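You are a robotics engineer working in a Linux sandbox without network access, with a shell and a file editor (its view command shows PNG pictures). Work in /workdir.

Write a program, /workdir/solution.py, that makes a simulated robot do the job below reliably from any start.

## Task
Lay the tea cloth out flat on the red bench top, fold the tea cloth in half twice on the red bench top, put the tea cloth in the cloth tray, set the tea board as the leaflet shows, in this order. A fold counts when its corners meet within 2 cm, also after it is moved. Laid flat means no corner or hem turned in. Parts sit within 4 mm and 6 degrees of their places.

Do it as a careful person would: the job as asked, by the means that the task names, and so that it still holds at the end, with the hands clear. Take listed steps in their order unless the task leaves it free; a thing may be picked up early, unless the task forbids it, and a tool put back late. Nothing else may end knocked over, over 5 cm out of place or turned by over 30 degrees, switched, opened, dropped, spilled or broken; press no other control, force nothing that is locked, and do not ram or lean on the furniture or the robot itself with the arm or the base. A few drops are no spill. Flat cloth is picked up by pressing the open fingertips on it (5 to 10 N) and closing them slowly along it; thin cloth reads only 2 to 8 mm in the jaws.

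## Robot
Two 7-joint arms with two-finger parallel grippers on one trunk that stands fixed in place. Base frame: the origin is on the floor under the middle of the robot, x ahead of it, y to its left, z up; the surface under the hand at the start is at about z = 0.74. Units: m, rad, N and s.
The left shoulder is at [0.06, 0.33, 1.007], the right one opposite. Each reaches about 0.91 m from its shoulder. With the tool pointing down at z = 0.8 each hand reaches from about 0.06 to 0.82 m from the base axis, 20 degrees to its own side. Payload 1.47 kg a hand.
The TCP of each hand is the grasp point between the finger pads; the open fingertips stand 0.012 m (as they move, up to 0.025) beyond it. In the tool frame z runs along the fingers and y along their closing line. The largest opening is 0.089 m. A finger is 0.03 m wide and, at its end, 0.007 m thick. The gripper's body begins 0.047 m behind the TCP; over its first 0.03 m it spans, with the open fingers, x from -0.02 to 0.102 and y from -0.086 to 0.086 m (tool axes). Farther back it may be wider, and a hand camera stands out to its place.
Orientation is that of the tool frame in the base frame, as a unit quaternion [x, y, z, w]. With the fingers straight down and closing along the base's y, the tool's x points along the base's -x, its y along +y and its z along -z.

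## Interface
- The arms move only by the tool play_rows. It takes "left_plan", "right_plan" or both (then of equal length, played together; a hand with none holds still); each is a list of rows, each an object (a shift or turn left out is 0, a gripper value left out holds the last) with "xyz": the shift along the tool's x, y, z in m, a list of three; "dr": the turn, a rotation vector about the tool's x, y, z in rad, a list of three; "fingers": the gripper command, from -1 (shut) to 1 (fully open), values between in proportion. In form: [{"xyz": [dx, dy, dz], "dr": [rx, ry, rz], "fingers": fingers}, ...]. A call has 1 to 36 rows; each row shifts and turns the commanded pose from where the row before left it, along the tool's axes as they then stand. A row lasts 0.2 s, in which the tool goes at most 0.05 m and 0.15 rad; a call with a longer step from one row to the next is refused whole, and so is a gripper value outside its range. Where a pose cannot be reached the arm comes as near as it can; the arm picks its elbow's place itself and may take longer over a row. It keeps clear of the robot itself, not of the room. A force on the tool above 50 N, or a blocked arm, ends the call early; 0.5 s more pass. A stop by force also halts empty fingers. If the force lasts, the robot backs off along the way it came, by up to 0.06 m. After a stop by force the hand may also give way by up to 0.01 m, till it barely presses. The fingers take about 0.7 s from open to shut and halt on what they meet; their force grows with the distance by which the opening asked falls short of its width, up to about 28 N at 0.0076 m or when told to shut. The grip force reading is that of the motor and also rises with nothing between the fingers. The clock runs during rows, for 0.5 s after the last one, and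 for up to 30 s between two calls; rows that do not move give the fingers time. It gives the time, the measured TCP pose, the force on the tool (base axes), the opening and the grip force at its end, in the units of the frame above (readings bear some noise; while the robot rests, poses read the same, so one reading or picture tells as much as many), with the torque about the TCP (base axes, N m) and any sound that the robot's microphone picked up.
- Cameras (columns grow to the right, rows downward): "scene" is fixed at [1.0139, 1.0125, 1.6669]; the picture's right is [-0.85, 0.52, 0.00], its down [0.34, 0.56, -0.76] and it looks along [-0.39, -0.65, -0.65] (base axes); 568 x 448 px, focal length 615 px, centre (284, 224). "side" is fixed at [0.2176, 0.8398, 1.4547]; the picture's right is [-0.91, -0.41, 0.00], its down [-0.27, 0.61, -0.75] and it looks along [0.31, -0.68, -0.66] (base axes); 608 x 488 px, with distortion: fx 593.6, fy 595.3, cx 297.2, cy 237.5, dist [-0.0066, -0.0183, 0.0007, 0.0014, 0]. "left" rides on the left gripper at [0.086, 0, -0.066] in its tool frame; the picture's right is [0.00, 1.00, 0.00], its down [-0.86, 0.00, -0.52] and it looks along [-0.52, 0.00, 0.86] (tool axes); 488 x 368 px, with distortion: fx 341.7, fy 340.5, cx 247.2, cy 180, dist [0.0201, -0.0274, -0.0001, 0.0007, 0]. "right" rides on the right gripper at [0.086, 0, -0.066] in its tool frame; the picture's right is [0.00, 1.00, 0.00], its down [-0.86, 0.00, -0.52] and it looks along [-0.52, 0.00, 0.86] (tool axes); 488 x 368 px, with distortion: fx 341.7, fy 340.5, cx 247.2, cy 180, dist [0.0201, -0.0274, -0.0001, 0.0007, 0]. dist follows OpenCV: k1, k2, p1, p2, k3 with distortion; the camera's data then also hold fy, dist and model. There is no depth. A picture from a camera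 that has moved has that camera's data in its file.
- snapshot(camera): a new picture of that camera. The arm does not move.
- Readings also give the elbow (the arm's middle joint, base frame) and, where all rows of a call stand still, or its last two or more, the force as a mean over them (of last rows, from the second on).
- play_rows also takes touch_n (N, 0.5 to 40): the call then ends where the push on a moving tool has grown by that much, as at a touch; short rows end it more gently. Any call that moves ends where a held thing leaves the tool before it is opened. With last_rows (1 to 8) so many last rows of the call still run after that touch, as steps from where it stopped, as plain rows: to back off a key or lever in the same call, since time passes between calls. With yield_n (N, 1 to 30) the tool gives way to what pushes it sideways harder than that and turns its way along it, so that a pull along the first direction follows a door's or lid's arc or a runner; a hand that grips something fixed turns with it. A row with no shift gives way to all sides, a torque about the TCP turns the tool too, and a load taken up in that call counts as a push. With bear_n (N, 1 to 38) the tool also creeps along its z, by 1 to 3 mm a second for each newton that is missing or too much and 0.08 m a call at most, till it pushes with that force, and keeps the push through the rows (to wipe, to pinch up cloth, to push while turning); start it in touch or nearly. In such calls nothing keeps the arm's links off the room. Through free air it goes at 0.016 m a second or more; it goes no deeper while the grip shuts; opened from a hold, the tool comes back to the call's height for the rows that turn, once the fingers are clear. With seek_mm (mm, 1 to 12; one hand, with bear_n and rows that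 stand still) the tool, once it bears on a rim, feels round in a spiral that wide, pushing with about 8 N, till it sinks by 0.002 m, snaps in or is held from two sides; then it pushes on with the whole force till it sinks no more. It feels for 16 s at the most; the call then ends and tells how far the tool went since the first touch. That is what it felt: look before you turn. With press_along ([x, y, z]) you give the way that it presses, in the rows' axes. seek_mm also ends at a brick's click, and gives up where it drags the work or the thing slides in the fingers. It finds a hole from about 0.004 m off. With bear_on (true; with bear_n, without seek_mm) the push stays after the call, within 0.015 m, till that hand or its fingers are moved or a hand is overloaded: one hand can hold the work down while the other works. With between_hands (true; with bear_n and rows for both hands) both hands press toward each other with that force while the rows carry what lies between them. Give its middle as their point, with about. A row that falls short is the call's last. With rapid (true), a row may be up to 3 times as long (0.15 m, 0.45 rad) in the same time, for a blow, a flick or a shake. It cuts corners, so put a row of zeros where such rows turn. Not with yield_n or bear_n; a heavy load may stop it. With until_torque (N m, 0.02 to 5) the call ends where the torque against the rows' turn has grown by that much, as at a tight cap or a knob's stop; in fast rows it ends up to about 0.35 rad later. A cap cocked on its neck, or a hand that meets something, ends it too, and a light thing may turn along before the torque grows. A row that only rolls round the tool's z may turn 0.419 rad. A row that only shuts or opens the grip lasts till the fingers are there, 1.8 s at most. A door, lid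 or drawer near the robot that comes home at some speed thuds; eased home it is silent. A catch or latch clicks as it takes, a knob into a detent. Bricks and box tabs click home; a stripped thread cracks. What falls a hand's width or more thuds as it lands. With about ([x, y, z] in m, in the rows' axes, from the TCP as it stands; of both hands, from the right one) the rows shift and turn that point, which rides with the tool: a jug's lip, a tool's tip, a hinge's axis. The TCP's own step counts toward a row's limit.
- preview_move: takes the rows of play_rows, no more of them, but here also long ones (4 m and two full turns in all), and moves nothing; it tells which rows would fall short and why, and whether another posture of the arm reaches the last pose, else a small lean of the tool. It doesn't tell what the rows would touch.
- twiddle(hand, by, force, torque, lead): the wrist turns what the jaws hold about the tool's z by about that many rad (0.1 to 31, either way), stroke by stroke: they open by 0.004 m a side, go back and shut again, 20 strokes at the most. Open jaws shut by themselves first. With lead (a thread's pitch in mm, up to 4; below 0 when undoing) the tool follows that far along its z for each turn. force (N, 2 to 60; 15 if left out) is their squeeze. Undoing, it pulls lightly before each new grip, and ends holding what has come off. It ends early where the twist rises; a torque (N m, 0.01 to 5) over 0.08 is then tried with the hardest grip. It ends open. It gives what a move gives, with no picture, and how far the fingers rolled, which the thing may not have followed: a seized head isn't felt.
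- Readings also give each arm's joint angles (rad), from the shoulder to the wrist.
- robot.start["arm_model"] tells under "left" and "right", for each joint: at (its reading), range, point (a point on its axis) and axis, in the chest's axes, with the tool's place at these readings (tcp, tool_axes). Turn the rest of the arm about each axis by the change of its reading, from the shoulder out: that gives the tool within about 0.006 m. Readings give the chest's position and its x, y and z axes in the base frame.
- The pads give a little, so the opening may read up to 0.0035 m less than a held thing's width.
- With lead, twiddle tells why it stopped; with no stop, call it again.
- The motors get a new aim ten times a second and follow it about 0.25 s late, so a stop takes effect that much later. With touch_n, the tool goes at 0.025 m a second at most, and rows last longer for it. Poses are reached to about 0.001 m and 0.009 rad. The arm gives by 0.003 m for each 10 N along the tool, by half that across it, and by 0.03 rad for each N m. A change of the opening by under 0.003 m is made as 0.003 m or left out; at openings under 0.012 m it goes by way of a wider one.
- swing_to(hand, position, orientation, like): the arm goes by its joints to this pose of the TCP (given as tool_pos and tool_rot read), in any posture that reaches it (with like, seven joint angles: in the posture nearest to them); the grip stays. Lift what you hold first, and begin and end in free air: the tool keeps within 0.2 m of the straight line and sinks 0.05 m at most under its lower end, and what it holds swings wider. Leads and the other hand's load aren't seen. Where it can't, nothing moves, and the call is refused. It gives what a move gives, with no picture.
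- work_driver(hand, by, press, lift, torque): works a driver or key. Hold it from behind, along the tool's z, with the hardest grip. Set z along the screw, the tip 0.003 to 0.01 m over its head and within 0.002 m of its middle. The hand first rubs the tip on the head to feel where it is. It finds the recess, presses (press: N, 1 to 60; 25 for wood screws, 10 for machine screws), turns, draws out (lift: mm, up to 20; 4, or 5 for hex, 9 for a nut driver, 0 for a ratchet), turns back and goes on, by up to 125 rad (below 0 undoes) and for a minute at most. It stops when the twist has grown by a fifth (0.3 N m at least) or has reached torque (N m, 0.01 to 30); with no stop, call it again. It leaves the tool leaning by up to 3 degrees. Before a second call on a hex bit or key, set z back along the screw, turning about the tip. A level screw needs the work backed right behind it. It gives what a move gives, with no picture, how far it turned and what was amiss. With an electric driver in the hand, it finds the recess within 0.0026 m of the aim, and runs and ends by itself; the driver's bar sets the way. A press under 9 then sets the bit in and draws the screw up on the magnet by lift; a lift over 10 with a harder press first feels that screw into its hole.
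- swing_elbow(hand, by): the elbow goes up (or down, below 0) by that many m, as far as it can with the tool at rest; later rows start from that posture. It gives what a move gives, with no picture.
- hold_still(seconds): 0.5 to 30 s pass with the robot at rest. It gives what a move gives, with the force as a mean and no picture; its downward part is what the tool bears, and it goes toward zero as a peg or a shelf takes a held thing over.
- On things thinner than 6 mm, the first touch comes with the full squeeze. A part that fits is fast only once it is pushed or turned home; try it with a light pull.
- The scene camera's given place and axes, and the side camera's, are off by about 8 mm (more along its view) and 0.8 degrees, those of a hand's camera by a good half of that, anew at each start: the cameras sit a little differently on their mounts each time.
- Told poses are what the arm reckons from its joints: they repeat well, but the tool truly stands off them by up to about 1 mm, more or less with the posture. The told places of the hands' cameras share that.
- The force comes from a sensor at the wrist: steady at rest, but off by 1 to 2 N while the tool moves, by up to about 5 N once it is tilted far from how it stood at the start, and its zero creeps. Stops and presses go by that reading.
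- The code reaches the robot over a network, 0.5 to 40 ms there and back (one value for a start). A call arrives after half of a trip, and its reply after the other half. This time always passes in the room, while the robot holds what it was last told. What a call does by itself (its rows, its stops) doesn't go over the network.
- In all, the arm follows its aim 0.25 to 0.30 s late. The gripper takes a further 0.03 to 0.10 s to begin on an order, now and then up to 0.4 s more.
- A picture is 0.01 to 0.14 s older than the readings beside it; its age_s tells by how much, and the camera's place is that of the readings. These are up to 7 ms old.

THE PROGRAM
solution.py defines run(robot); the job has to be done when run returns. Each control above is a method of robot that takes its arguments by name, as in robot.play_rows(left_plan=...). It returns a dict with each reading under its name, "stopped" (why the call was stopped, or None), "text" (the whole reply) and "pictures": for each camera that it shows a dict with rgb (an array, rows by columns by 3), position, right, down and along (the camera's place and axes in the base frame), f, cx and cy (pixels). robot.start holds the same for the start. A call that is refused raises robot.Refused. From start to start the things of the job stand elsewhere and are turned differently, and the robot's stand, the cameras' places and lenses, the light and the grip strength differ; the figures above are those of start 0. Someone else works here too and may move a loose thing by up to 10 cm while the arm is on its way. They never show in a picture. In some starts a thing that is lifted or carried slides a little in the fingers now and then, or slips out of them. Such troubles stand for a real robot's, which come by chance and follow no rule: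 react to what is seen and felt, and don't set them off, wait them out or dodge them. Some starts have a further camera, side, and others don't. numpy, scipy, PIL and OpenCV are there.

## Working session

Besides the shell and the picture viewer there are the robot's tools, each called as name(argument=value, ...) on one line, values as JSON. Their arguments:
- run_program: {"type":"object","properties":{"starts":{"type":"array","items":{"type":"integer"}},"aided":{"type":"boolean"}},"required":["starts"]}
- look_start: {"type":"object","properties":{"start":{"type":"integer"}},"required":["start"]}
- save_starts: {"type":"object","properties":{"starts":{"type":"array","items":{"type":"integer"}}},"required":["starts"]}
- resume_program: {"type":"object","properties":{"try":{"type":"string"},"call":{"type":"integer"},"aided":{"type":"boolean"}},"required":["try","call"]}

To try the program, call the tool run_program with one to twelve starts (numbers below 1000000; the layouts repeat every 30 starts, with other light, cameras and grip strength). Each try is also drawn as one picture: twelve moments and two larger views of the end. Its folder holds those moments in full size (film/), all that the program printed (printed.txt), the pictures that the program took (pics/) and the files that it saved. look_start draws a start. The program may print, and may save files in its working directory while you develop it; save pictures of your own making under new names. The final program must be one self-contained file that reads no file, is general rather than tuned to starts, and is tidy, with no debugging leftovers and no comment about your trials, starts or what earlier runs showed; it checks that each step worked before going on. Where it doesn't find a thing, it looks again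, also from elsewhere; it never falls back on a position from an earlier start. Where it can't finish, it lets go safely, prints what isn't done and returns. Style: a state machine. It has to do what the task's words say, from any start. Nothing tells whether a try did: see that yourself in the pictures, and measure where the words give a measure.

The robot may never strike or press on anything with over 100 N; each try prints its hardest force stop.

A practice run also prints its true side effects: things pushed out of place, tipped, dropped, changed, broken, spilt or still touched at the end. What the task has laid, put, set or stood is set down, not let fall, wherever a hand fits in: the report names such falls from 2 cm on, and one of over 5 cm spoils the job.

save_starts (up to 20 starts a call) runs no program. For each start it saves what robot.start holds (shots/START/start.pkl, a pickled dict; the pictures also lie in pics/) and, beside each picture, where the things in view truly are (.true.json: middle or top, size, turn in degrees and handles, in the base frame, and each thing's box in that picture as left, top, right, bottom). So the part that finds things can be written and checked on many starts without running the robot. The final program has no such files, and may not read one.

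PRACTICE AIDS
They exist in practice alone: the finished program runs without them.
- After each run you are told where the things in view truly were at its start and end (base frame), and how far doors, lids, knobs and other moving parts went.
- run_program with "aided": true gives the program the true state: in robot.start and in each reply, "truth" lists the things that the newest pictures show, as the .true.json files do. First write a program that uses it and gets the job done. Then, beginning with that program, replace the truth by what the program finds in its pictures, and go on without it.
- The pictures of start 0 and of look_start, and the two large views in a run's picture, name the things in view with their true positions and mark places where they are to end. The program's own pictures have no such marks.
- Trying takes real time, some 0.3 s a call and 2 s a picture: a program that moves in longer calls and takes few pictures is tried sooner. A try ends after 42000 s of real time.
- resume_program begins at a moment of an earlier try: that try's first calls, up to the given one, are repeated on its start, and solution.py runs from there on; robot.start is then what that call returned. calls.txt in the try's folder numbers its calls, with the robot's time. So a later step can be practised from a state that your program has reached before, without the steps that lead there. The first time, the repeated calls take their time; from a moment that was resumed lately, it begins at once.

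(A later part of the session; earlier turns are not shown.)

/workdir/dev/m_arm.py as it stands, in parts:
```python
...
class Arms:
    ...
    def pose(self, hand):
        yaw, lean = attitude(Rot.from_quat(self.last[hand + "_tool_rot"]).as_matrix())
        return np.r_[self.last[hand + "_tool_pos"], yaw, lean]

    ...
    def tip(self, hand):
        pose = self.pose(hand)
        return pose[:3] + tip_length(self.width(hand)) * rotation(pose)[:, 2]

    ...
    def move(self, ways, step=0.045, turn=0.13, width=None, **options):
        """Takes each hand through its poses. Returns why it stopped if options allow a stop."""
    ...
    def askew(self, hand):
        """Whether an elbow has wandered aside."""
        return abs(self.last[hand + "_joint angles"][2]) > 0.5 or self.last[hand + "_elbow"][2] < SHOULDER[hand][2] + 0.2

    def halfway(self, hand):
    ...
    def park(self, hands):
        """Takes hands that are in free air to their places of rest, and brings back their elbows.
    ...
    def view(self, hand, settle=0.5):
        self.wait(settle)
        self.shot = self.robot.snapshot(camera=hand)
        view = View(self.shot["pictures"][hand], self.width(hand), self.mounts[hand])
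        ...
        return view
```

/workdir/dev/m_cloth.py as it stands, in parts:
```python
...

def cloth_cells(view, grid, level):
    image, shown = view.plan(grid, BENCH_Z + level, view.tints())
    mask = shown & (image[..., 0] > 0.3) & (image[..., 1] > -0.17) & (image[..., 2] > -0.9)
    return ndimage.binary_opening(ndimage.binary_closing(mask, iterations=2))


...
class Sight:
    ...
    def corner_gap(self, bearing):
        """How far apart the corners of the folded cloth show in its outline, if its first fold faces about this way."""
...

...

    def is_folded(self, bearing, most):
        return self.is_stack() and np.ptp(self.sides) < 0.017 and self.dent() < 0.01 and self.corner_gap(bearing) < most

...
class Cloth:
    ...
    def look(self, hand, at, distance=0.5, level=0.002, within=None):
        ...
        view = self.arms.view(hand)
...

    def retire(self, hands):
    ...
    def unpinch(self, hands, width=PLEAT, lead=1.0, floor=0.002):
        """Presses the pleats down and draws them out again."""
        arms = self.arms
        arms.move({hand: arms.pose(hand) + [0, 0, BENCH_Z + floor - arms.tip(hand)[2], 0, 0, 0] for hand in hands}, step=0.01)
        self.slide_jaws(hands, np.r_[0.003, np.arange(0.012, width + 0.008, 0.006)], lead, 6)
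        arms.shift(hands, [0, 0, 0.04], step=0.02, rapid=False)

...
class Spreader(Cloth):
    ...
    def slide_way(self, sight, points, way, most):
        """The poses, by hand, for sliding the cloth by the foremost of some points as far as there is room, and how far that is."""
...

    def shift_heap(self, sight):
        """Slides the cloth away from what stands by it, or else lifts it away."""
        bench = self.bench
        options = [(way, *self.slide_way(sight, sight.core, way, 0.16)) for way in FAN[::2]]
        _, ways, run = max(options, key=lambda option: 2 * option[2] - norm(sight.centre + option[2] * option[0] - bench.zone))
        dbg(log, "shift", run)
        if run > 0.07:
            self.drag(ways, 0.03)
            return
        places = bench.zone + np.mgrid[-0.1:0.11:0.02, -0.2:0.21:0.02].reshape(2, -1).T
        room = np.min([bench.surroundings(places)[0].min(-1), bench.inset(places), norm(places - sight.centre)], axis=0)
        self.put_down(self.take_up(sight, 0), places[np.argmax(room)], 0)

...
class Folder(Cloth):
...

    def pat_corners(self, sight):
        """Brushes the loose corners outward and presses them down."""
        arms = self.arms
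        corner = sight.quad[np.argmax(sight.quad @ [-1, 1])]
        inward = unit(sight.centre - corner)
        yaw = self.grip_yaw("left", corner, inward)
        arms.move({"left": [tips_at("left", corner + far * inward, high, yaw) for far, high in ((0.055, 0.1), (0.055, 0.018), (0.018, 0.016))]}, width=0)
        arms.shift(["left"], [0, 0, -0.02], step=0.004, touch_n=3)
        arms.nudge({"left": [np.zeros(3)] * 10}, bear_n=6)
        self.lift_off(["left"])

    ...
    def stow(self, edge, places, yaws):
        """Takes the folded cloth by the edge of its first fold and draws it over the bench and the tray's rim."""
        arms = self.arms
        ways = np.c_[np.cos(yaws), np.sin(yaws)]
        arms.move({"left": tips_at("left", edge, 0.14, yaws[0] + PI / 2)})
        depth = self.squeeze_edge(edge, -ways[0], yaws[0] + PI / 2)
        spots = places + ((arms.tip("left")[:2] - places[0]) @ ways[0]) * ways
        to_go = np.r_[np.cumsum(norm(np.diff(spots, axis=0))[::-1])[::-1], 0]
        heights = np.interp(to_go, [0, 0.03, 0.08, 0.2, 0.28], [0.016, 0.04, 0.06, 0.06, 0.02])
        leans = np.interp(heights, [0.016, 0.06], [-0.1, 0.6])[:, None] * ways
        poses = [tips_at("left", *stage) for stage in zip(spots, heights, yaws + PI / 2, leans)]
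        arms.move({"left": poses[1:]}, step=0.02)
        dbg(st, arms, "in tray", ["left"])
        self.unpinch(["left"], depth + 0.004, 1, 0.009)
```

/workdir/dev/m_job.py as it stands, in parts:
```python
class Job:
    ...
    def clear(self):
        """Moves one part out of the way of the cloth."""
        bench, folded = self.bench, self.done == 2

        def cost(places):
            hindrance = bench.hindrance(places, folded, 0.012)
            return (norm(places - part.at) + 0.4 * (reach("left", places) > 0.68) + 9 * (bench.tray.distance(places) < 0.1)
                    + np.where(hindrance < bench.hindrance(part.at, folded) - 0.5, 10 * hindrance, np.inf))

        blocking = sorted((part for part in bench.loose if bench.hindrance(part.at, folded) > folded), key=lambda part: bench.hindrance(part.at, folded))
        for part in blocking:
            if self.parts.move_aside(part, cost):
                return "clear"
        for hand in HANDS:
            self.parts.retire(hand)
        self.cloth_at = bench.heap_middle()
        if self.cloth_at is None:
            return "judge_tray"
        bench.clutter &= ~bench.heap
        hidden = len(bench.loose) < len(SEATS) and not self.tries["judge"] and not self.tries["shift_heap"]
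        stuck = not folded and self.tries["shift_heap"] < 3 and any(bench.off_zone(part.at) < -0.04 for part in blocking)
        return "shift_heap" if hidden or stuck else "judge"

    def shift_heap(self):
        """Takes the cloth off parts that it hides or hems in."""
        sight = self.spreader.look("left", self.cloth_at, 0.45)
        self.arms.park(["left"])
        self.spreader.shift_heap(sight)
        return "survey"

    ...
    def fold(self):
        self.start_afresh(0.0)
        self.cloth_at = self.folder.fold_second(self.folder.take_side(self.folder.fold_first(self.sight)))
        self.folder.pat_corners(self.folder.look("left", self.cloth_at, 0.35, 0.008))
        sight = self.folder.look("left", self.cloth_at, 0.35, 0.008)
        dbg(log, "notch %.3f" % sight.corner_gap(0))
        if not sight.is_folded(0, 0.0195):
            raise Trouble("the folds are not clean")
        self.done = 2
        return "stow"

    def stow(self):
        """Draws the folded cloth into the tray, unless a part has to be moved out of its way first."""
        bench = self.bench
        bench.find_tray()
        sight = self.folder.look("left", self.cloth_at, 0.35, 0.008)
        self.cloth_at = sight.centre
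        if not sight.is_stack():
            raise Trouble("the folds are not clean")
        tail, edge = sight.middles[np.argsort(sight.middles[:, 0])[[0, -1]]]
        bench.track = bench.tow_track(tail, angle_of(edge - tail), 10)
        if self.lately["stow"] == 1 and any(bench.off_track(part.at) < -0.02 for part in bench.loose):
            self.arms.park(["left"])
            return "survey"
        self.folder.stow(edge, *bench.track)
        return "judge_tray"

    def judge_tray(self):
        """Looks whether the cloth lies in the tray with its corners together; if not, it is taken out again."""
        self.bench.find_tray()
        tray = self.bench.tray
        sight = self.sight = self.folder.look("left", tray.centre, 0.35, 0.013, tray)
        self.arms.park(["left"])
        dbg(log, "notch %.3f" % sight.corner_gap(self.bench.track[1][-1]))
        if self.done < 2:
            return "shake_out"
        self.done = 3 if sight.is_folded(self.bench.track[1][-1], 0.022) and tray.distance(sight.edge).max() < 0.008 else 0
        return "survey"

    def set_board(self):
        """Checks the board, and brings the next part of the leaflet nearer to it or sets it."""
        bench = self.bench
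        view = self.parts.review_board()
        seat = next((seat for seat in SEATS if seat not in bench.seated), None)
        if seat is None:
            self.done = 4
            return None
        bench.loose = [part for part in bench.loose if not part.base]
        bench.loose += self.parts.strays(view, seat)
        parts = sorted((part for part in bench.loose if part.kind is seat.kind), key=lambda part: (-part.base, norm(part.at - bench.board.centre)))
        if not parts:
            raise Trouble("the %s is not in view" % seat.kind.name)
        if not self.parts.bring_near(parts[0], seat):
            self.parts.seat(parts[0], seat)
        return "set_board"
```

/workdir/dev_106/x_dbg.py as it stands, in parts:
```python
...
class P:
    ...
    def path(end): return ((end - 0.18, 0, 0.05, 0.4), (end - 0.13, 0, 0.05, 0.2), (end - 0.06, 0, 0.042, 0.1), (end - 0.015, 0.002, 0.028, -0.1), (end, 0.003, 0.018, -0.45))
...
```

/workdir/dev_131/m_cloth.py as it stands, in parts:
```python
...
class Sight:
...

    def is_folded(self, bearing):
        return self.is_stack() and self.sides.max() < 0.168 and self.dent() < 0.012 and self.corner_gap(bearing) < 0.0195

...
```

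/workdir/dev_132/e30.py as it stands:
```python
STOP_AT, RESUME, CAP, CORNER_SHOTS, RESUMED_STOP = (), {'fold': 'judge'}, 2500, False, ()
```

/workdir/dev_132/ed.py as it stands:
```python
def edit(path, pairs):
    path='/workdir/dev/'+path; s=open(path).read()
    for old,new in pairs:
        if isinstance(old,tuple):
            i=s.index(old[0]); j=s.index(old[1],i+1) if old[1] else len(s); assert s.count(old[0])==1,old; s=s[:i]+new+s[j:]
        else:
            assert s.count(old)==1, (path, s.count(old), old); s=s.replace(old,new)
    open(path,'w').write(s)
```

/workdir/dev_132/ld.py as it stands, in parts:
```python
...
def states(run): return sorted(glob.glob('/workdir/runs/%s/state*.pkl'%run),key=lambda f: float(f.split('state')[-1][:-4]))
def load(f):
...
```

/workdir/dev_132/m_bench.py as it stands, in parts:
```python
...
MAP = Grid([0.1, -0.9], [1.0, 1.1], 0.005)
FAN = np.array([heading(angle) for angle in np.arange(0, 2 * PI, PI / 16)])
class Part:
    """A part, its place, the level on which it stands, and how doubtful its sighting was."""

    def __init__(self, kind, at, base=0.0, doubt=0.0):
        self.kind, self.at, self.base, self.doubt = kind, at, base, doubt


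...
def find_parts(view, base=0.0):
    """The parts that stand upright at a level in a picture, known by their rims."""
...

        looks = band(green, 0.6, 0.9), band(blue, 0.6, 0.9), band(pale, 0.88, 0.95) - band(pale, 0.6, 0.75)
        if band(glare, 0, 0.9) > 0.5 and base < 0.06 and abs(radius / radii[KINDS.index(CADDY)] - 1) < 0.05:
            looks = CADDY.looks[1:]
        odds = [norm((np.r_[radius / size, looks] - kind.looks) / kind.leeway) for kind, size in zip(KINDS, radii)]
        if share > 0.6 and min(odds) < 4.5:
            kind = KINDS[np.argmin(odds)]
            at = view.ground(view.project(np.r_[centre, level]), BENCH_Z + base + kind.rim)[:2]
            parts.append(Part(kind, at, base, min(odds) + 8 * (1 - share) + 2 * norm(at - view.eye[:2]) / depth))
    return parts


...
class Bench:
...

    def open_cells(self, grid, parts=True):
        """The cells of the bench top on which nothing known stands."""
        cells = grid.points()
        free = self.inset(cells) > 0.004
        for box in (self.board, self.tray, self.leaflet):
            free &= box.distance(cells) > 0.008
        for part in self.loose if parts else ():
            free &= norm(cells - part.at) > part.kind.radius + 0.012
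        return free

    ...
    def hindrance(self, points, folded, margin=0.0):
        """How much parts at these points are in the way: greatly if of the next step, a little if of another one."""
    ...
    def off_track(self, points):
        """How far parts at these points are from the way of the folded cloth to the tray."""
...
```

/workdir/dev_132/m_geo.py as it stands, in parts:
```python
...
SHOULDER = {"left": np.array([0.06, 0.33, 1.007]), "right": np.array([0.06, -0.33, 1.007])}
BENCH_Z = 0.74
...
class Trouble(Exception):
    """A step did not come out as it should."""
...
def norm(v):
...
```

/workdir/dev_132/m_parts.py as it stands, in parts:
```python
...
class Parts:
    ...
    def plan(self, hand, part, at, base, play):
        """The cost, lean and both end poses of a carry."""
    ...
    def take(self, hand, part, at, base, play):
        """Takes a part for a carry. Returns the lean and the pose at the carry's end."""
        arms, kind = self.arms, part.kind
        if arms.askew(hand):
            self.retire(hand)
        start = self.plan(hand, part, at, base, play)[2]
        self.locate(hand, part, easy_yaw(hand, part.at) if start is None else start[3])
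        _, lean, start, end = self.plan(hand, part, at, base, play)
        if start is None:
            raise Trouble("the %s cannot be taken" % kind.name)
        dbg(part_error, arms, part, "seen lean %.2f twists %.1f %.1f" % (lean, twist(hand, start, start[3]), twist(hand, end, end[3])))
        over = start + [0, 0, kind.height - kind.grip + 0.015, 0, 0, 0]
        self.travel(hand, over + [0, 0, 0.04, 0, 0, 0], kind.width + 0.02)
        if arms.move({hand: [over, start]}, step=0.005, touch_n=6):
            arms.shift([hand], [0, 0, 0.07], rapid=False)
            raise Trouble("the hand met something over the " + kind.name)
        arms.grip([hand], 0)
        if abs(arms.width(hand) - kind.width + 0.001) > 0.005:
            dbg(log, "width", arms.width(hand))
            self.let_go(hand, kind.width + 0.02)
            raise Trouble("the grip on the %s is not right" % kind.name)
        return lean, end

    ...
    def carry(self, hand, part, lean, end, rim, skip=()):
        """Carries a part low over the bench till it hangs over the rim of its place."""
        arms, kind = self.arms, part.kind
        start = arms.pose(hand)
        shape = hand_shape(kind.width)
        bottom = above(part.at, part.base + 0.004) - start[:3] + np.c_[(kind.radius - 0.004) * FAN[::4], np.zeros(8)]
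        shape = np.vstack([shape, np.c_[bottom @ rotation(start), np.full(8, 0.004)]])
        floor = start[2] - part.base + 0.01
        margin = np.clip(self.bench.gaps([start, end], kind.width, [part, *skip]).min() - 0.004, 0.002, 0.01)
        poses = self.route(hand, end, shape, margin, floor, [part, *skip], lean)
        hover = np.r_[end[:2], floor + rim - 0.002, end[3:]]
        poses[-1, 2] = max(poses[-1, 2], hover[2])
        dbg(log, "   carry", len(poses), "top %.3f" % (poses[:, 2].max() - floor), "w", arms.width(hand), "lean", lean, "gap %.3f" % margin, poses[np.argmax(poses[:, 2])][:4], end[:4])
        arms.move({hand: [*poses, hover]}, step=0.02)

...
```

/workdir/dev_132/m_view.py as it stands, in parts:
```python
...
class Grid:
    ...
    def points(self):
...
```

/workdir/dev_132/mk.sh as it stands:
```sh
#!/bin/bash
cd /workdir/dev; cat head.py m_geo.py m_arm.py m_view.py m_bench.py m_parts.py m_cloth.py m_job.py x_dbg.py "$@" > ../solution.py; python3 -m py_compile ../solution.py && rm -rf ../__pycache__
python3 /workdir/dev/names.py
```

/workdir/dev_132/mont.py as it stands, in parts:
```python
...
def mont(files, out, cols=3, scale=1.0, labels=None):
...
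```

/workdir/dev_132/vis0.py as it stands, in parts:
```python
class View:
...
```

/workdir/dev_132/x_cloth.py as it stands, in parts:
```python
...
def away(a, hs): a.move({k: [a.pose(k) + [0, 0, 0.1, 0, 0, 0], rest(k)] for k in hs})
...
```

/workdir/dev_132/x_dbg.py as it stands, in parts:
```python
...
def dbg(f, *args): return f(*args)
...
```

View /workdir/runs/133_start439/film.png

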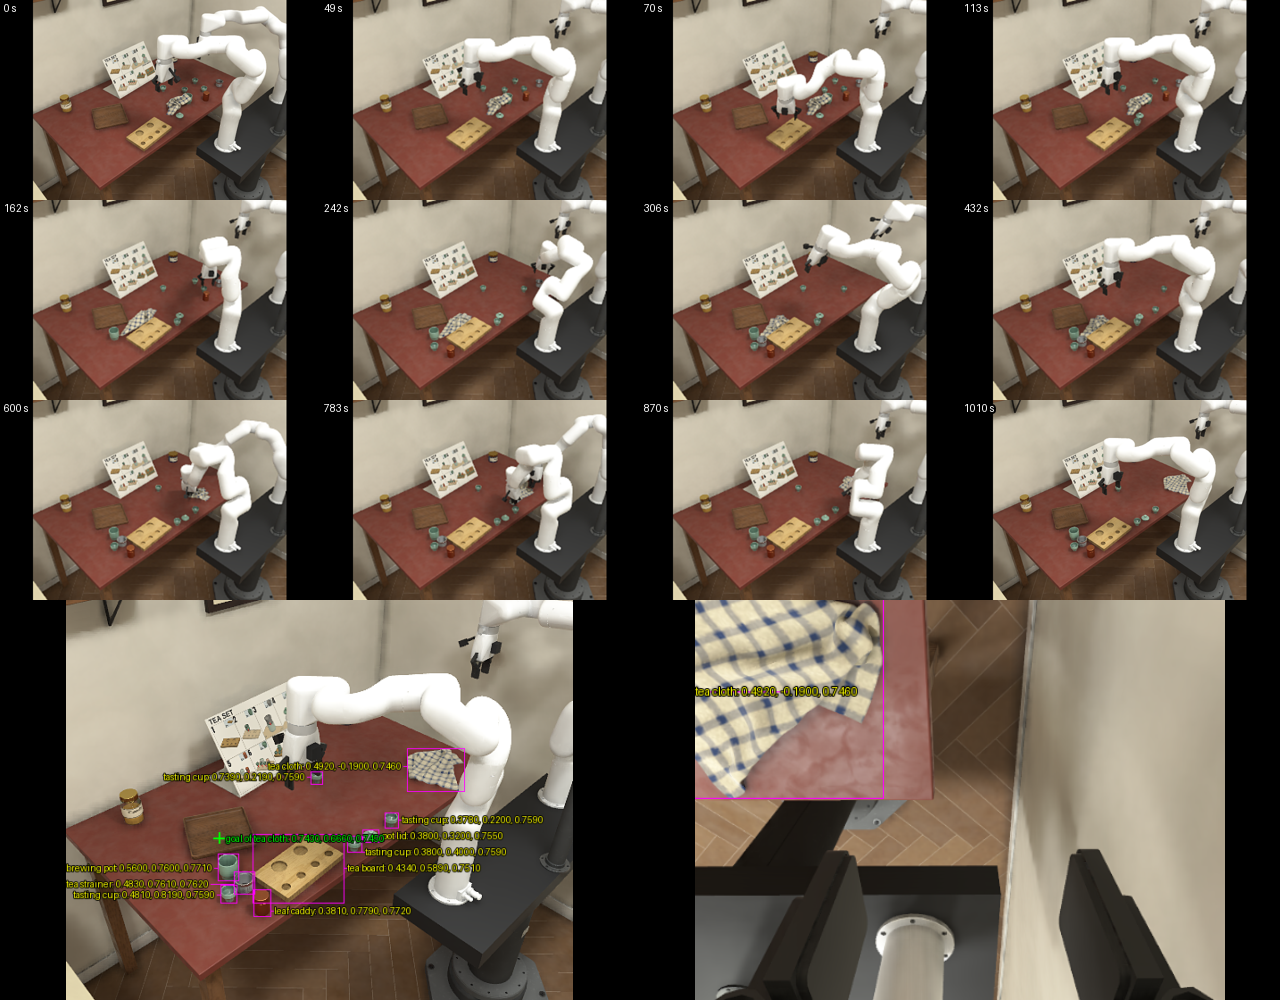

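```bash
cd /workdir; python3 - <<'E'
import sys,glob; sys.path.insert(0,'/workdir/dev')
from mont import mont
import cv2
im=cv2.imread('runs/133_start439/pics/000_side.png'); print(im.shape)
F=['runs/133_start439/pics/069_left.png','runs/133_start439/pics/092_left.png','runs/133_start439/pics/000_side.png','runs/133_start439/pics/000_right.png']
mont(F,'view/a.png',2,1.5,['a','b','c','d'])
E
grep -E "^relay pot|^slide|  pot" -A2 runs/123_start349/log.txt | head -12| cut -c1-150;  grep -A3 -E "^relay pot" runs/133_start439/log.txt | cut -c1-150
```

```text
(488, 608, 3)
relay pot left [.493 .17 ] [.54 .78]
   carry 44 top .052 w .0579 lean 0 gap .010 [.489 .17  .857 1.582] [.54  .78  .796 3.895]
   hover [ .1 -.1]
--
slide [-.046 -.657] .0
> judge call 224 t 388.8 wall 422
  o2 sides [ 70 302 124 255] area .282 cuts [20 12  4 20] dent 24 true (0.3 array([136 130 279 175]) array([310 130]))
--
slide [-.046 -.658] .0
> judge call 228 t 393.9 wall 426
  o3 sides [109 322 120 220] area .282 cuts [20 10  4 22] dent 27 true (0.3 array([136 130 279 175]) array([310 130]))
--
relay pot left [.493 .177] [.56 .76]
   carry 43 top .053 w .0581 lean 0 gap .010 [.49  .171 .858 1.585] [.56  .76  .796 3.852]
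   hover [-.8 -.1]
> clear call 89 t 150.8 wall 240
```

View /workdir/view/a.png

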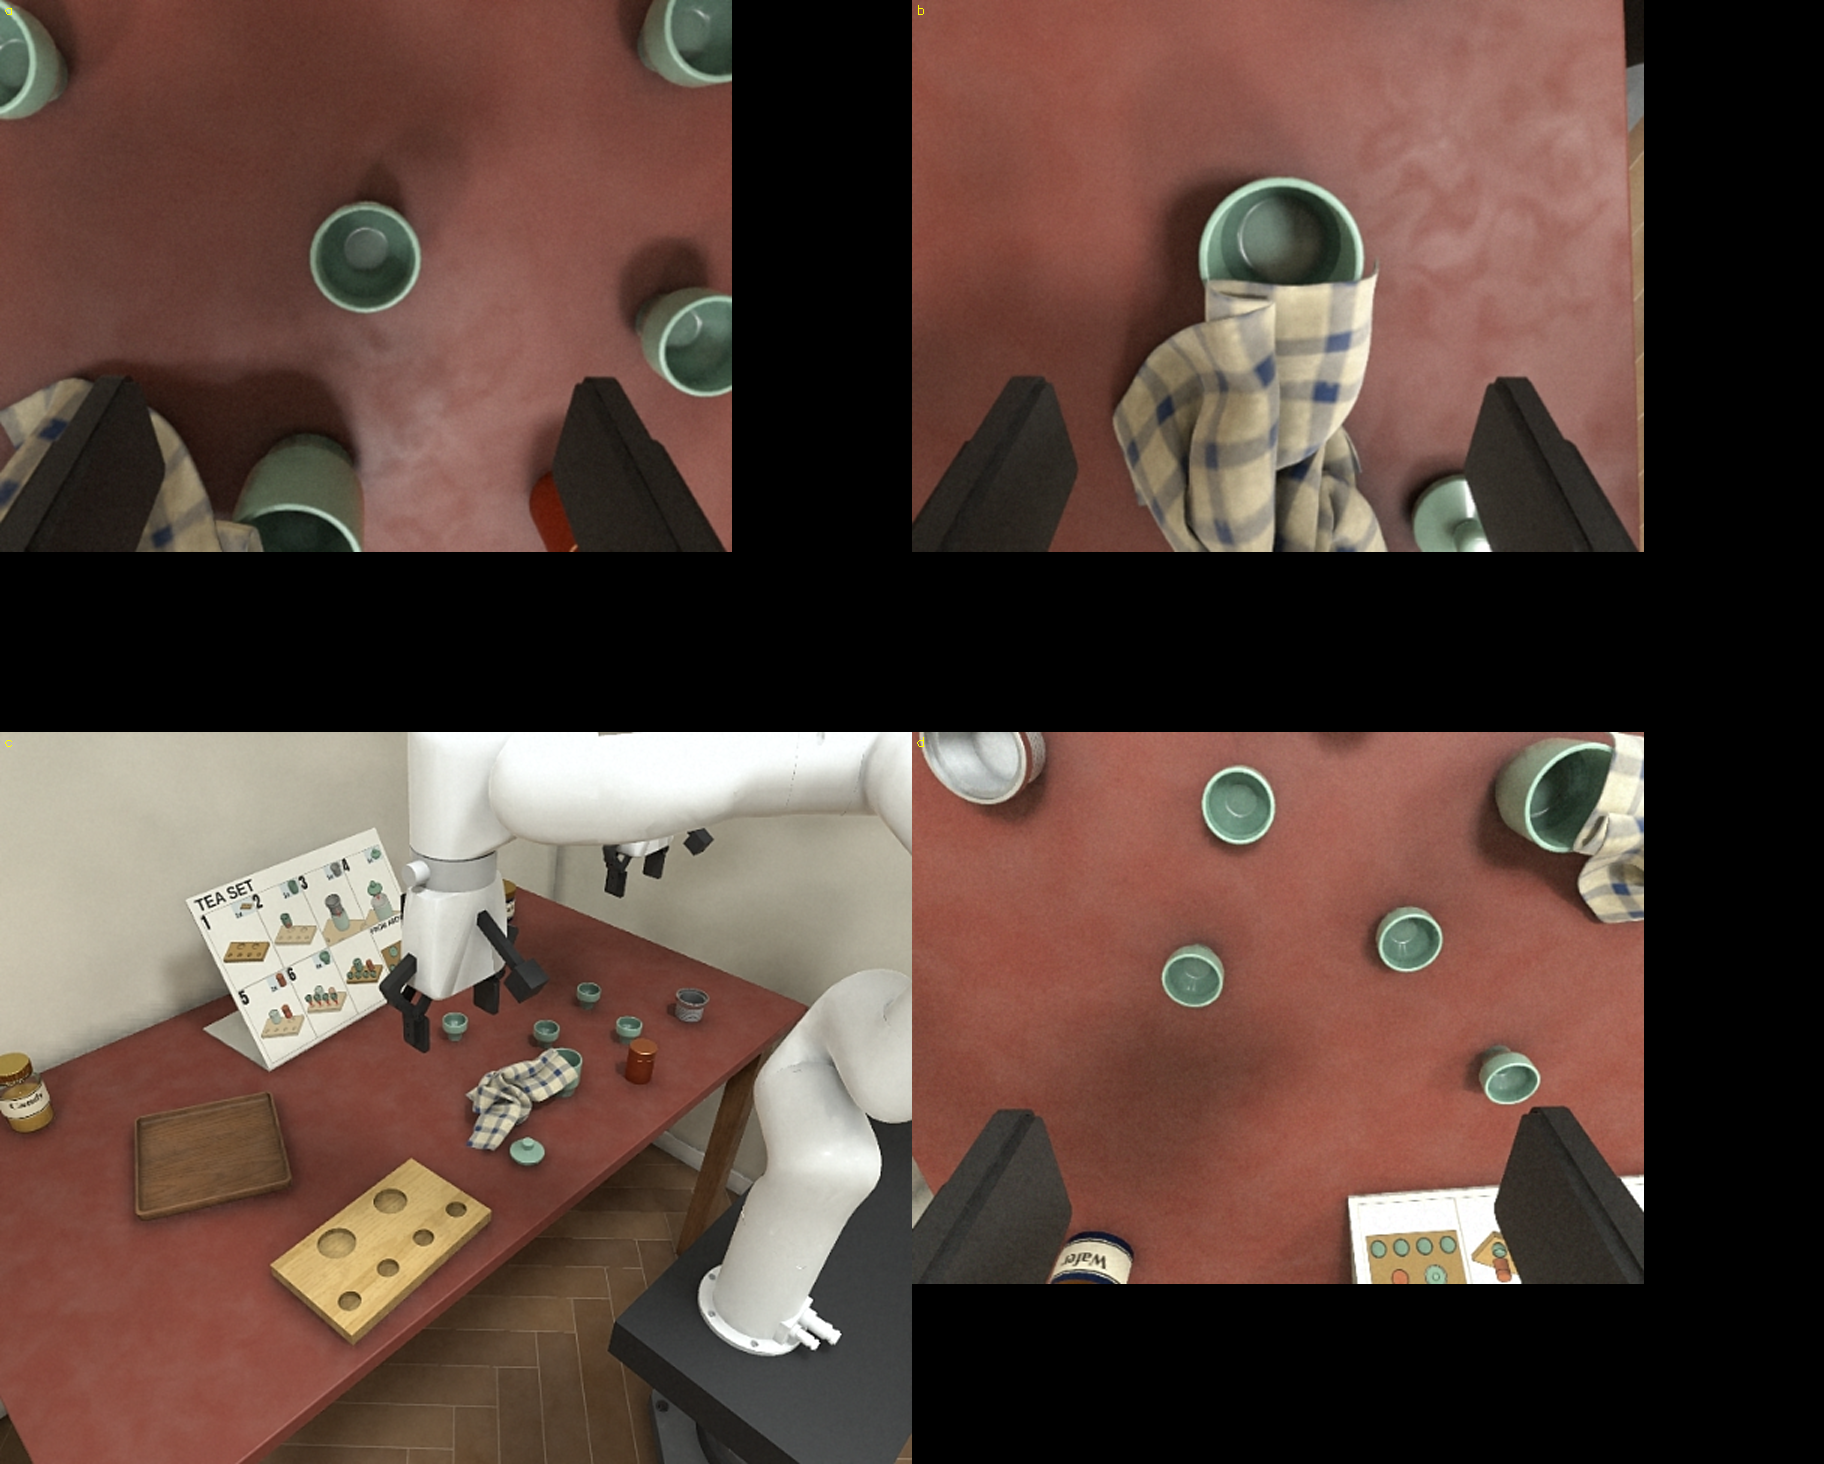

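```bash
cd /workdir; cat dev/lib.py | head -30; cat > /tmp/e.py <<'E'
import sys; sys.path.insert(0,'/workdir/dev')
from ed import edit
import os; os.chdir('/workdir/dev')
edit('m_bench.py',[
('''    """A part, its place, the level on which it stands, and how doubtful its sighting was."""

    def __init__(self, kind, at, base=0.0, doubt=0.0):
        self.kind, self.at, self.base, self.doubt = kind, at, base, doubt
''','''    """A part, its place, the level on which it stands, how doubtful its sighting was, and how much of its rim showed."""

    def __init__(self, kind, at, base=0.0, doubt=0.0, shown=1.0):
        self.kind, self.at, self.base, self.doubt, self.shown = kind, at, base, doubt, shown
'''),('2 * norm(at - view.eye[:2]) / depth))','2 * norm(at - view.eye[:2]) / depth, share))')])
E
python3 /tmp/e.py; bash dev/mk.sh e30.py; cat > /tmp/s.py <<'E'
import sys,re,json; sys.path.insert(0,'/workdir/dev')
from ld import *
from multiprocessing import Pool
def pic(f):
    d=json.load(open(f[:-4]+'.json')); d['rgb']=cv2.imread(f)[...,::-1].copy(); return S.View(d,.089,np.zeros(6))
def one(d):
    j=load(states(d[5:])[1])[0]; F=[f for f in sorted(glob.glob(d+'/pics/*.png')) if '/000_' not in f][:12]
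    P=[p for f in F for p in S.find_parts(pic(f))]; H=S.MAP.points()[j.bench.heap]; o=[]
    for q in j.bench.loose:
        own=[p for p in P if S.norm(p.at-q.at)<.03]
        if own:
            b=min(own,key=lambda p:p.doubt); n=(S.norm(H-q.at)<q.kind.radius+.02).sum()
            if b.shown<.9 or n: o.append((q.kind.name,round(float(b.shown),2),int(n)))
    return d,o
for r in Pool(6).map(one,sorted(glob.glob('runs/13[1-3]_*'))): print(*r)
E
python3 /tmp/s.py
```

```text
import sys,json,glob,pickle,cv2,numpy as np
sys.path.insert(0,'/workdir/dev'); from mont import mont
def src(*edits):
    s=''.join(open('/workdir/dev/'+f).read() for f in 'head.py m_geo.py m_arm.py m_view.py m_bench.py m_parts.py m_cloth.py m_job.py'.split())
    for a,b in edits:
        assert a in s,a; s=s.replace(a,b)
    return s+'\ndef dbg(*a): pass\n'
def pic(f):
    d=json.load(open(f[:-4]+'.json')); d['rgb']=cv2.imread(f)[...,::-1].copy(); return d
def shots_of(d):
    N=[int(l.split()[0]) for l in open(d+'/calls.txt') if l.split()[-1]=='snapshot']
    F=sorted((f for f in glob.glob(d+'/pics/*.json') if not f.split('/')[-1].startswith('000') and 'true' not in f),key=lambda f:int(f.split('/')[-1].split('_')[0]))
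    return list(zip(N[::-1],F[::-1]))[::-1]
clock 06:15:12
runs/131_start348 [('cup', 0.78, 0)]
runs/131_start365 [('lid', 0.88, 38)]
runs/131_start374 []
runs/131_start378 [('cup', 0.75, 0)]
runs/131_start384 [('cup', 0.88, 0)]
runs/131_start390 [('cup', 0.69, 0), ('pot', 0.75, 0)]
runs/131_start393 []
runs/131_start397 []
runs/131_start398 []
runs/131_start399 [('lid', 1.0, 2), ('cup', 0.75, 0)]
runs/131_start400 [('lid', 1.0, 10)]
runs/131_start401 [('cup', 0.97, 29)]
runs/132_start402 []
runs/132_start403 []
runs/132_start404 []
runs/132_start405 [('cup', 1.0, 15), ('strainer', 0.84, 0)]
runs/132_start406 []
runs/132_start407 []
runs/132_start408 [('cup', 0.69, 0)]
runs/132_start409 [('lid', 1.0, 6), ('pot', 0.69, 26)]
runs/132_start410 []
runs/132_start411 []
runs/132_start412 []
runs/132_start413 [('pot', 0.88, 0)]
runs/133_start414 []
runs/133_start415 []
runs/133_start416 []
runs/133_start417 [('caddy', 0.84, 0)]
runs/133_start418 [('cup', 0.88, 0)]
runs/133_start419 [('cup', 0.81, 0)]
runs/133_start420 [('cup', 0.75, 0), ('pot', 0.75, 0)]
runs/133_start422 [('cup', 0.66, 0)]
runs/133_start424 []
runs/133_start426 []
runs/133_start435 [('cup', 1.0, 11), ('strainer', 0.84, 0), ('cup', 0.88, 0)]
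runs/133_start439 [('lid', 1.0, 8), ('pot', 0.69, 24)]
```

```bash
cd /workdir/dev; cat > /tmp/e.py <<'E'
import sys; sys.path.insert(0,'/workdir/dev')
from ed import edit
edit('m_arm.py',[
('''        """Whether an elbow has wandered aside."""
        return abs(self.last[hand + "_joint angles"][2]) > 0.5 or self.last[hand + "_elbow"][2] < SHOULDER[hand][2] + 0.2
''','''        """Whether an elbow has wandered aside, or the upper arm has wound up against the first joint."""
        pan, _, roll = self.last[hand + "_joint angles"][:3]
        return abs(roll) > 0.5 or abs(pan - roll) > 1.0 or self.last[hand + "_elbow"][2] < SHOULDER[hand][2] + 0.2
''')])
edit('m_parts.py',[
('''        _, lean, start, end = self.plan(hand, part, at, base, play)
        if start is None:''','''        if abs(arms.last[hand + "_joint angles"][2]) > 1.1:
            dbg(log, "WOUND", np.array(arms.last[hand + "_joint angles"][:3]))
            self.retire(hand)
        _, lean, start, end = self.plan(hand, part, at, base, play)
        if start is None:'''),
('''"gap %.3f" % margin, poses[np.argmax(poses[:, 2])][:4], end[:4])''','''"gap %.3f" % margin, end[:4], "q", np.array(arms.last[hand + "_joint angles"][:3]))''')])
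edit('m_bench.py',[
('''    def open_cells(self''','''    def covered(self):
        """The parts on whose rims the heap lies."""
        cells = MAP.points()[self.heap]
        return [part for part in self.loose if part.shown < 0.82 and (norm(cells - part.at) < part.kind.radius + 0.02).sum() > 10]

    def open_cells(self''')])
edit('m_cloth.py',[
('''def cloth_cells(view, grid, level):
''','''def cloth_cells(view, grid, level):
    """The cells that show cloth at a level. Above that of the bench it lies in the tray, whose wood is nearer to its tint."""
'''),
('''(image[..., 0] > 0.3) &''','''(image[..., 0] > (0.345 if level > 0.01 else 0.3)) &'''),
(('''    def shift_heap(self, sight):''','''        dbg(log, "shift", run)'''),'''    def shift_heap(self, sight):
        """Slides the cloth off a part or away from what stands by it, or else lifts it away."""
        bench, covered = self.bench, self.bench.covered()
        goal, most = (3 * sight.centre - 2 * covered[0].at, 0.09) if covered else (bench.zone, 0.16)
        options = [(way, *self.slide_way(sight, sight.core, way, most)) for way in FAN[::2]]
        _, ways, run = max(options, key=lambda option: 2 * option[2] - norm(sight.centre + option[2] * option[0] - goal))
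'''),
('''    def pat_corners(self''','''    def check(self, at, bearing, tray=None):
        """Looks whether the cloth lies cleanly folded, in doubt twice. Returns the verdict and the sight."""
        for distance in (0.35, 0.3):
            sight = self.look("left", at, distance, 0.013 if tray else 0.008, tray)
            dbg(log, "notch %.3f" % sight.corner_gap(bearing))
            if sight.is_folded(bearing) and not (tray and tray.distance(sight.edge).max() > 0.008):
                return True, sight
        return False, sight

    def pat_corners(self'''),
('''    def is_folded(self, bearing, most):''','''    def is_folded(self, bearing):'''),
('''self.corner_gap(bearing) < most''','''self.corner_gap(bearing) < 0.0205'''),
('''        arms.move({"left": poses[1:]}, step=0.02)
        dbg(st, arms, "in tray", ["left"])
        self.unpinch(["left"], depth + 0.004, 1, 0.009)''','''        dbg(log, "stow q", np.array(arms.last["left_joint angles"][:3]))
        try:
            arms.move({"left": poses[1:]}, step=0.02)
        finally:
            dbg(log, "in tray q", np.array(arms.last["left_joint angles"][:3]))
            self.unpinch(["left"], depth + 0.004, 1, 0.009)'''),
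('''arms.move({hand: arms.pose(hand) + [0, 0, BENCH_Z + floor - arms.tip(hand)[2], 0, 0, 0] for hand in hands}, step=0.01)''',
 '''arms.move({hand: arms.pose(hand) + [0, 0, BENCH_Z + floor - arms.tip(hand)[2], 0, 0, 0] for hand in hands}, step=0.01)''')])
edit('m_job.py',[
('''        blocking = sorted((part for part in bench.loose if bench.hindrance(part.at, folded) > folded), key=lambda part: bench.hindrance(part.at, folded))
        for part in blocking:
''','''        blocking = sorted((part for part in bench.loose if bench.hindrance(part.at, folded) > folded), key=lambda part: bench.hindrance(part.at, folded))
        may_shift = not folded and self.tries["shift_heap"] < 3
        covered = may_shift and bench.covered()
        for part in () if covered else blocking:
'''),
('''        stuck = not folded and self.tries["shift_heap"] < 3 and any''','''        stuck = may_shift and any'''),
('''if hidden or stuck else''','''if covered or hidden or stuck else'''),
(('''        sight = self.folder.look("left", self.cloth_at, 0.35, 0.008)
        dbg(log, "notch''','''            raise Trouble("the folds are not clean")
        self.done = 2'''),'''        if not self.folder.check(self.cloth_at, 0)[0]:
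'''),
('''        if self.lately["stow"] == 1 and any(bench.off_track(part.at) < -0.02 for part in bench.loose):
            self.arms.park(["left"])
''','''        self.arms.park(["left"])
        if self.lately["stow"] == 1 and any(bench.off_track(part.at) < -0.02 for part in bench.loose):
'''),
(('''        tray = self.bench.tray
        sight = self.sight''','''    def set_board'''),'''        clean, self.sight = self.folder.check(self.bench.tray.centre, self.bench.track[1][-1], self.bench.tray)
        self.arms.park(["left"])
        if self.done < 2:
            return "shake_out"
        self.done = 3 if clean else 0
        return "survey"

''')])
E
python3 /tmp/e.py; bash mk.sh e30.py; cd ..; cat dev/lid.py; grep -A30 "^> set_board call 512" runs/132_start411/log.txt | cut -c1-220 | head -24
```

```text
from ld import *
ims=[]
for f in sys.argv[1:]:
    d,b,T=pickle.load(open(f,'rb')); v=S.View.__new__(S.View); v.__dict__.update(d); B=S.Box(*b); at=B.place(S.RECESSES[0,:2])
    print(f,[(t['centre'],t['tilt'],t['foot_top_z']) for t in T if t['name']=='pot lid'],at,[(p.kind.name,p.at-at,p.doubt) for p in S.find_parts(v,.07)],v.eye)
    G=S.Grid(at-.05,at+.05,.00025); ims.append(v.plan(G,S.BENCH_Z+.08)[0][::-1,::-1,::-1][:400,:400])
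cv2.imwrite('/workdir/view/a.png',np.hstack(ims))
> set_board call 512 t 919.1 wall 1134
TROUBLE the lid is not in view [.347 .455 1.034] [ .49  -.509  1.081] call 515
> survey call 518 t 927.3 wall 1140
straighten right [ .257 -.061 -.634] [ .488 -.511  1.081]
survey 5 2
straighten right [.737 .03  .593] [.302 .14  1.138]
survey 5 2
> set_board call 584 t 1011.8 wall 1219
TROUBLE the lid is not in view [.348 .453 1.035] [ .49  -.509  1.08 ] call 587
> survey call 590 t 1020.9 wall 1230
straighten left [-1.674 -.244  .937] [.42 .58 1.08]
straighten right [ .284 -.058 -.658] [ .489 -.509  1.081]
survey 5 2
straighten right [ .26  -.056 -.634] [ .49  -.508  1.079]
survey 5 2
> set_board call 657 t 1114.0 wall 1337
TROUBLE the lid is not in view [.347 .455 1.036] [ .49  -.508  1.08 ] call 660
> survey call 663 t 1122.3 wall 1345
straighten right [.698 .035 .637] [.3   .141 1.139]
survey 5 2
straighten left [-1.63  -.241  .901] [.419 .58  1.081]
straighten right [ .298 -.059 -.672] [ .489 -.51   1.08 ]
survey 5 2
> set_board call 730 t 1208.9 wall 1438
```

```bash
cd /workdir && ls && ls dev && wc -l dev/m_*.py && cat dev/mk.sh && cat dev/final.py && cat dev/e30.py && cat dev/e42.py && cat dev/e48.py
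```

```text
dev
dev_075
dev_086
dev_087
dev_094
dev_099
dev_100
dev_106
dev_119
dev_123
dev_127
dev_131
dev_132
pics
runs
shots
solution.py
start0
view
base0.py
chk1.py
chk2.py
chk3.py
clr.py
cols.sh
cshots.py
cz.py
dr.py
dr2.py
e1.py
e10.py
e11.py
e12.py
e13.py
e14.py
e15.py
e16.py
e17.py
e18.py
e19.py
e2.py
e20.py
e21.py
e22.py
e23.py
e24.py
e25.py
e26.py
e26_good.py
e27.py
e28.py
e29.py
e3.py
e30.py
e31.py
e32.py
e33.py
e34.py
e4.py
e40.py
e41.py
e42.py
e43.py
e44.py
e45.py
e46.py
e47.py
e48.py
e49.py
e5.py
e50.py
e51.py
e6.py
e7.py
e8.py
e9.py
ed.py
edge.py
final.py
first.sh
fl.sh
flat.py
folds.py
folds2.py
folds3.py
gab.py
gab2.py
head.py
heaps.py
held.py
hems.py
hemveto.py
hl.py
hs.py
hs2.py
hs3.py
hv.py
kite.py
last.sh
lay.py
layers.py
ld.py
lib.py
lid.py
m_arm.py
m_bench.py
m_cloth.py
m_geo.py
m_job.py
m_parts.py
m_view.py
mk.sh
mock.py
mock2.py
mock3.py
mont.py
mounts071.pkl
names.py
notch.py
old_cloth.py
osh.sh
pairfit.py
pairfit2.py
pairfit3.py
pairs.py
phase.py
pics.sh
plan_tow.py
policy.py
rows.sh
sc.py
sc2.py
seq.sh
show.sh
sl.sh
spine.py
sq.sh
stows.py
stretch.py
t1.py
t2.py
tipshow.py
top.py
topc.py
tracks.py
trk2.py
tuck.py
variant.txt
virt.py
vis0.py
wv.py
x_cloth.py
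x_dbg.py
x_truth.py
zoom.py
   150 dev/m_arm.py
   365 dev/m_bench.py
   859 dev/m_cloth.py
   153 dev/m_geo.py
   236 dev/m_job.py
   276 dev/m_parts.py
   101 dev/m_view.py
  2140 total
#!/bin/bash
cd /workdir/dev; cat head.py m_geo.py m_arm.py m_view.py m_bench.py m_parts.py m_cloth.py m_job.py x_dbg.py "$@" > ../solution.py; python3 -m py_compile ../solution.py && rm -rf ../__pycache__
python3 /workdir/dev/names.py
"""builds the clean solution.py"""
import re, subprocess
parts = [open('/workdir/dev/%s.py' % n).read().strip('\n') for n in 'm_geo m_arm m_view m_bench m_parts m_cloth m_job'.split()]
src = open('/workdir/dev/top.py').read() + '\n\n\n'.join(parts) + '\n\n\ndef run(robot):\n    Job(robot).work()\n'
src = '\n'.join(l for l in src.split('\n') if not re.match(r'\s*(\w+ = )?dbg\(', l))
src = src.replace('self.shot = self.robot.snapshot(camera=hand)\n        view = View(self.shot["pictures"][hand],', 'picture = self.robot.snapshot(camera=hand)["pictures"][hand]\n        view = View(picture,')
assert 'dbg' not in src and 'log(' not in src.replace('np.log(', '') and '.shot' not in src
compile(src, 'solution.py', 'exec')
open('/workdir/solution.py', 'w').write(src)
subprocess.run(['python3', '/workdir/dev/names.py'])
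print(len(src.split('\n')), 'lines')
STOP_AT, RESUME, CAP, CORNER_SHOTS, RESUMED_STOP = (), {'fold': 'judge'}, 2500, False, ()
STOP_AT, RESUME, CAP, CORNER_SHOTS, RESUMED_STOP, STOP_DONE = (), {'fold': 'judge'}, 1000, False, ('take_up',), 3
STOP_AT, RESUME, CAP, CORNER_SHOTS, RESUMED_STOP = (), {}, 600, False, ()
def hang_state(a, tag, hand='right'):
    v = a.view(OTHER[hand]); t = truth(a.shot, 'tea cloth')[0]; C = np.array(t['own_corners'])
    log(tag, 'c3-tip', np.round(1000 * (C[3] - a.tip(hand))), 'z', C[3, 2], a.width(hand), a.last['time'])
    im = v.rgb[..., ::-1].copy(); cv2.circle(im, tuple(v.project(C[3]).astype(int).tolist()), 2, (0, 255, 255), -1); save_o(im[:, 44:444])
def on_resume(job):
    a, sp, z = job.arms, job.spreader, job.bench.zone
    s = sp.look('left', job.cloth_at, 0.53); a.park(['left'])
    at, way = s.whole_hems()[0][1]
    place = at + 0.045 * way - HEM_INSET * across(way)
    yaw = sp.grip_yaw('right', place, way)
    sp.pinch({'right': (place, way, yaw)}, 0.045)
    tip = a.tip('right')
    a.move({'left': view_pose(above(tip[:2] + [0, 0.03], 0.05), 0.3, -2.5, -0.4, 'left')}, width=OPEN)
    hang_state(a, 'pinched')
    for h in (0.06, 0.13):
        a.move({'right': tips_at('right', tip, h, yaw)}, step=0.02); hang_state(a, 'up %.2f' % h)
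    a.wait(20); hang_state(a, 'waited')
    for d, h in ((0.01, 0.07), (0.03, 0.04), (0.07, 0.015)):
        a.move({'right': tips_at('right', tip[:2] + d * way, h, yaw)}, step=0.02); hang_state(a, 'down %.2f' % h)
    sp.unpinch(['right'], 0.045, -1); a.park(['left']); sp.retire(['right'])
    sp.look('left', job.cloth_at, 0.53)
    raise SystemExit
```

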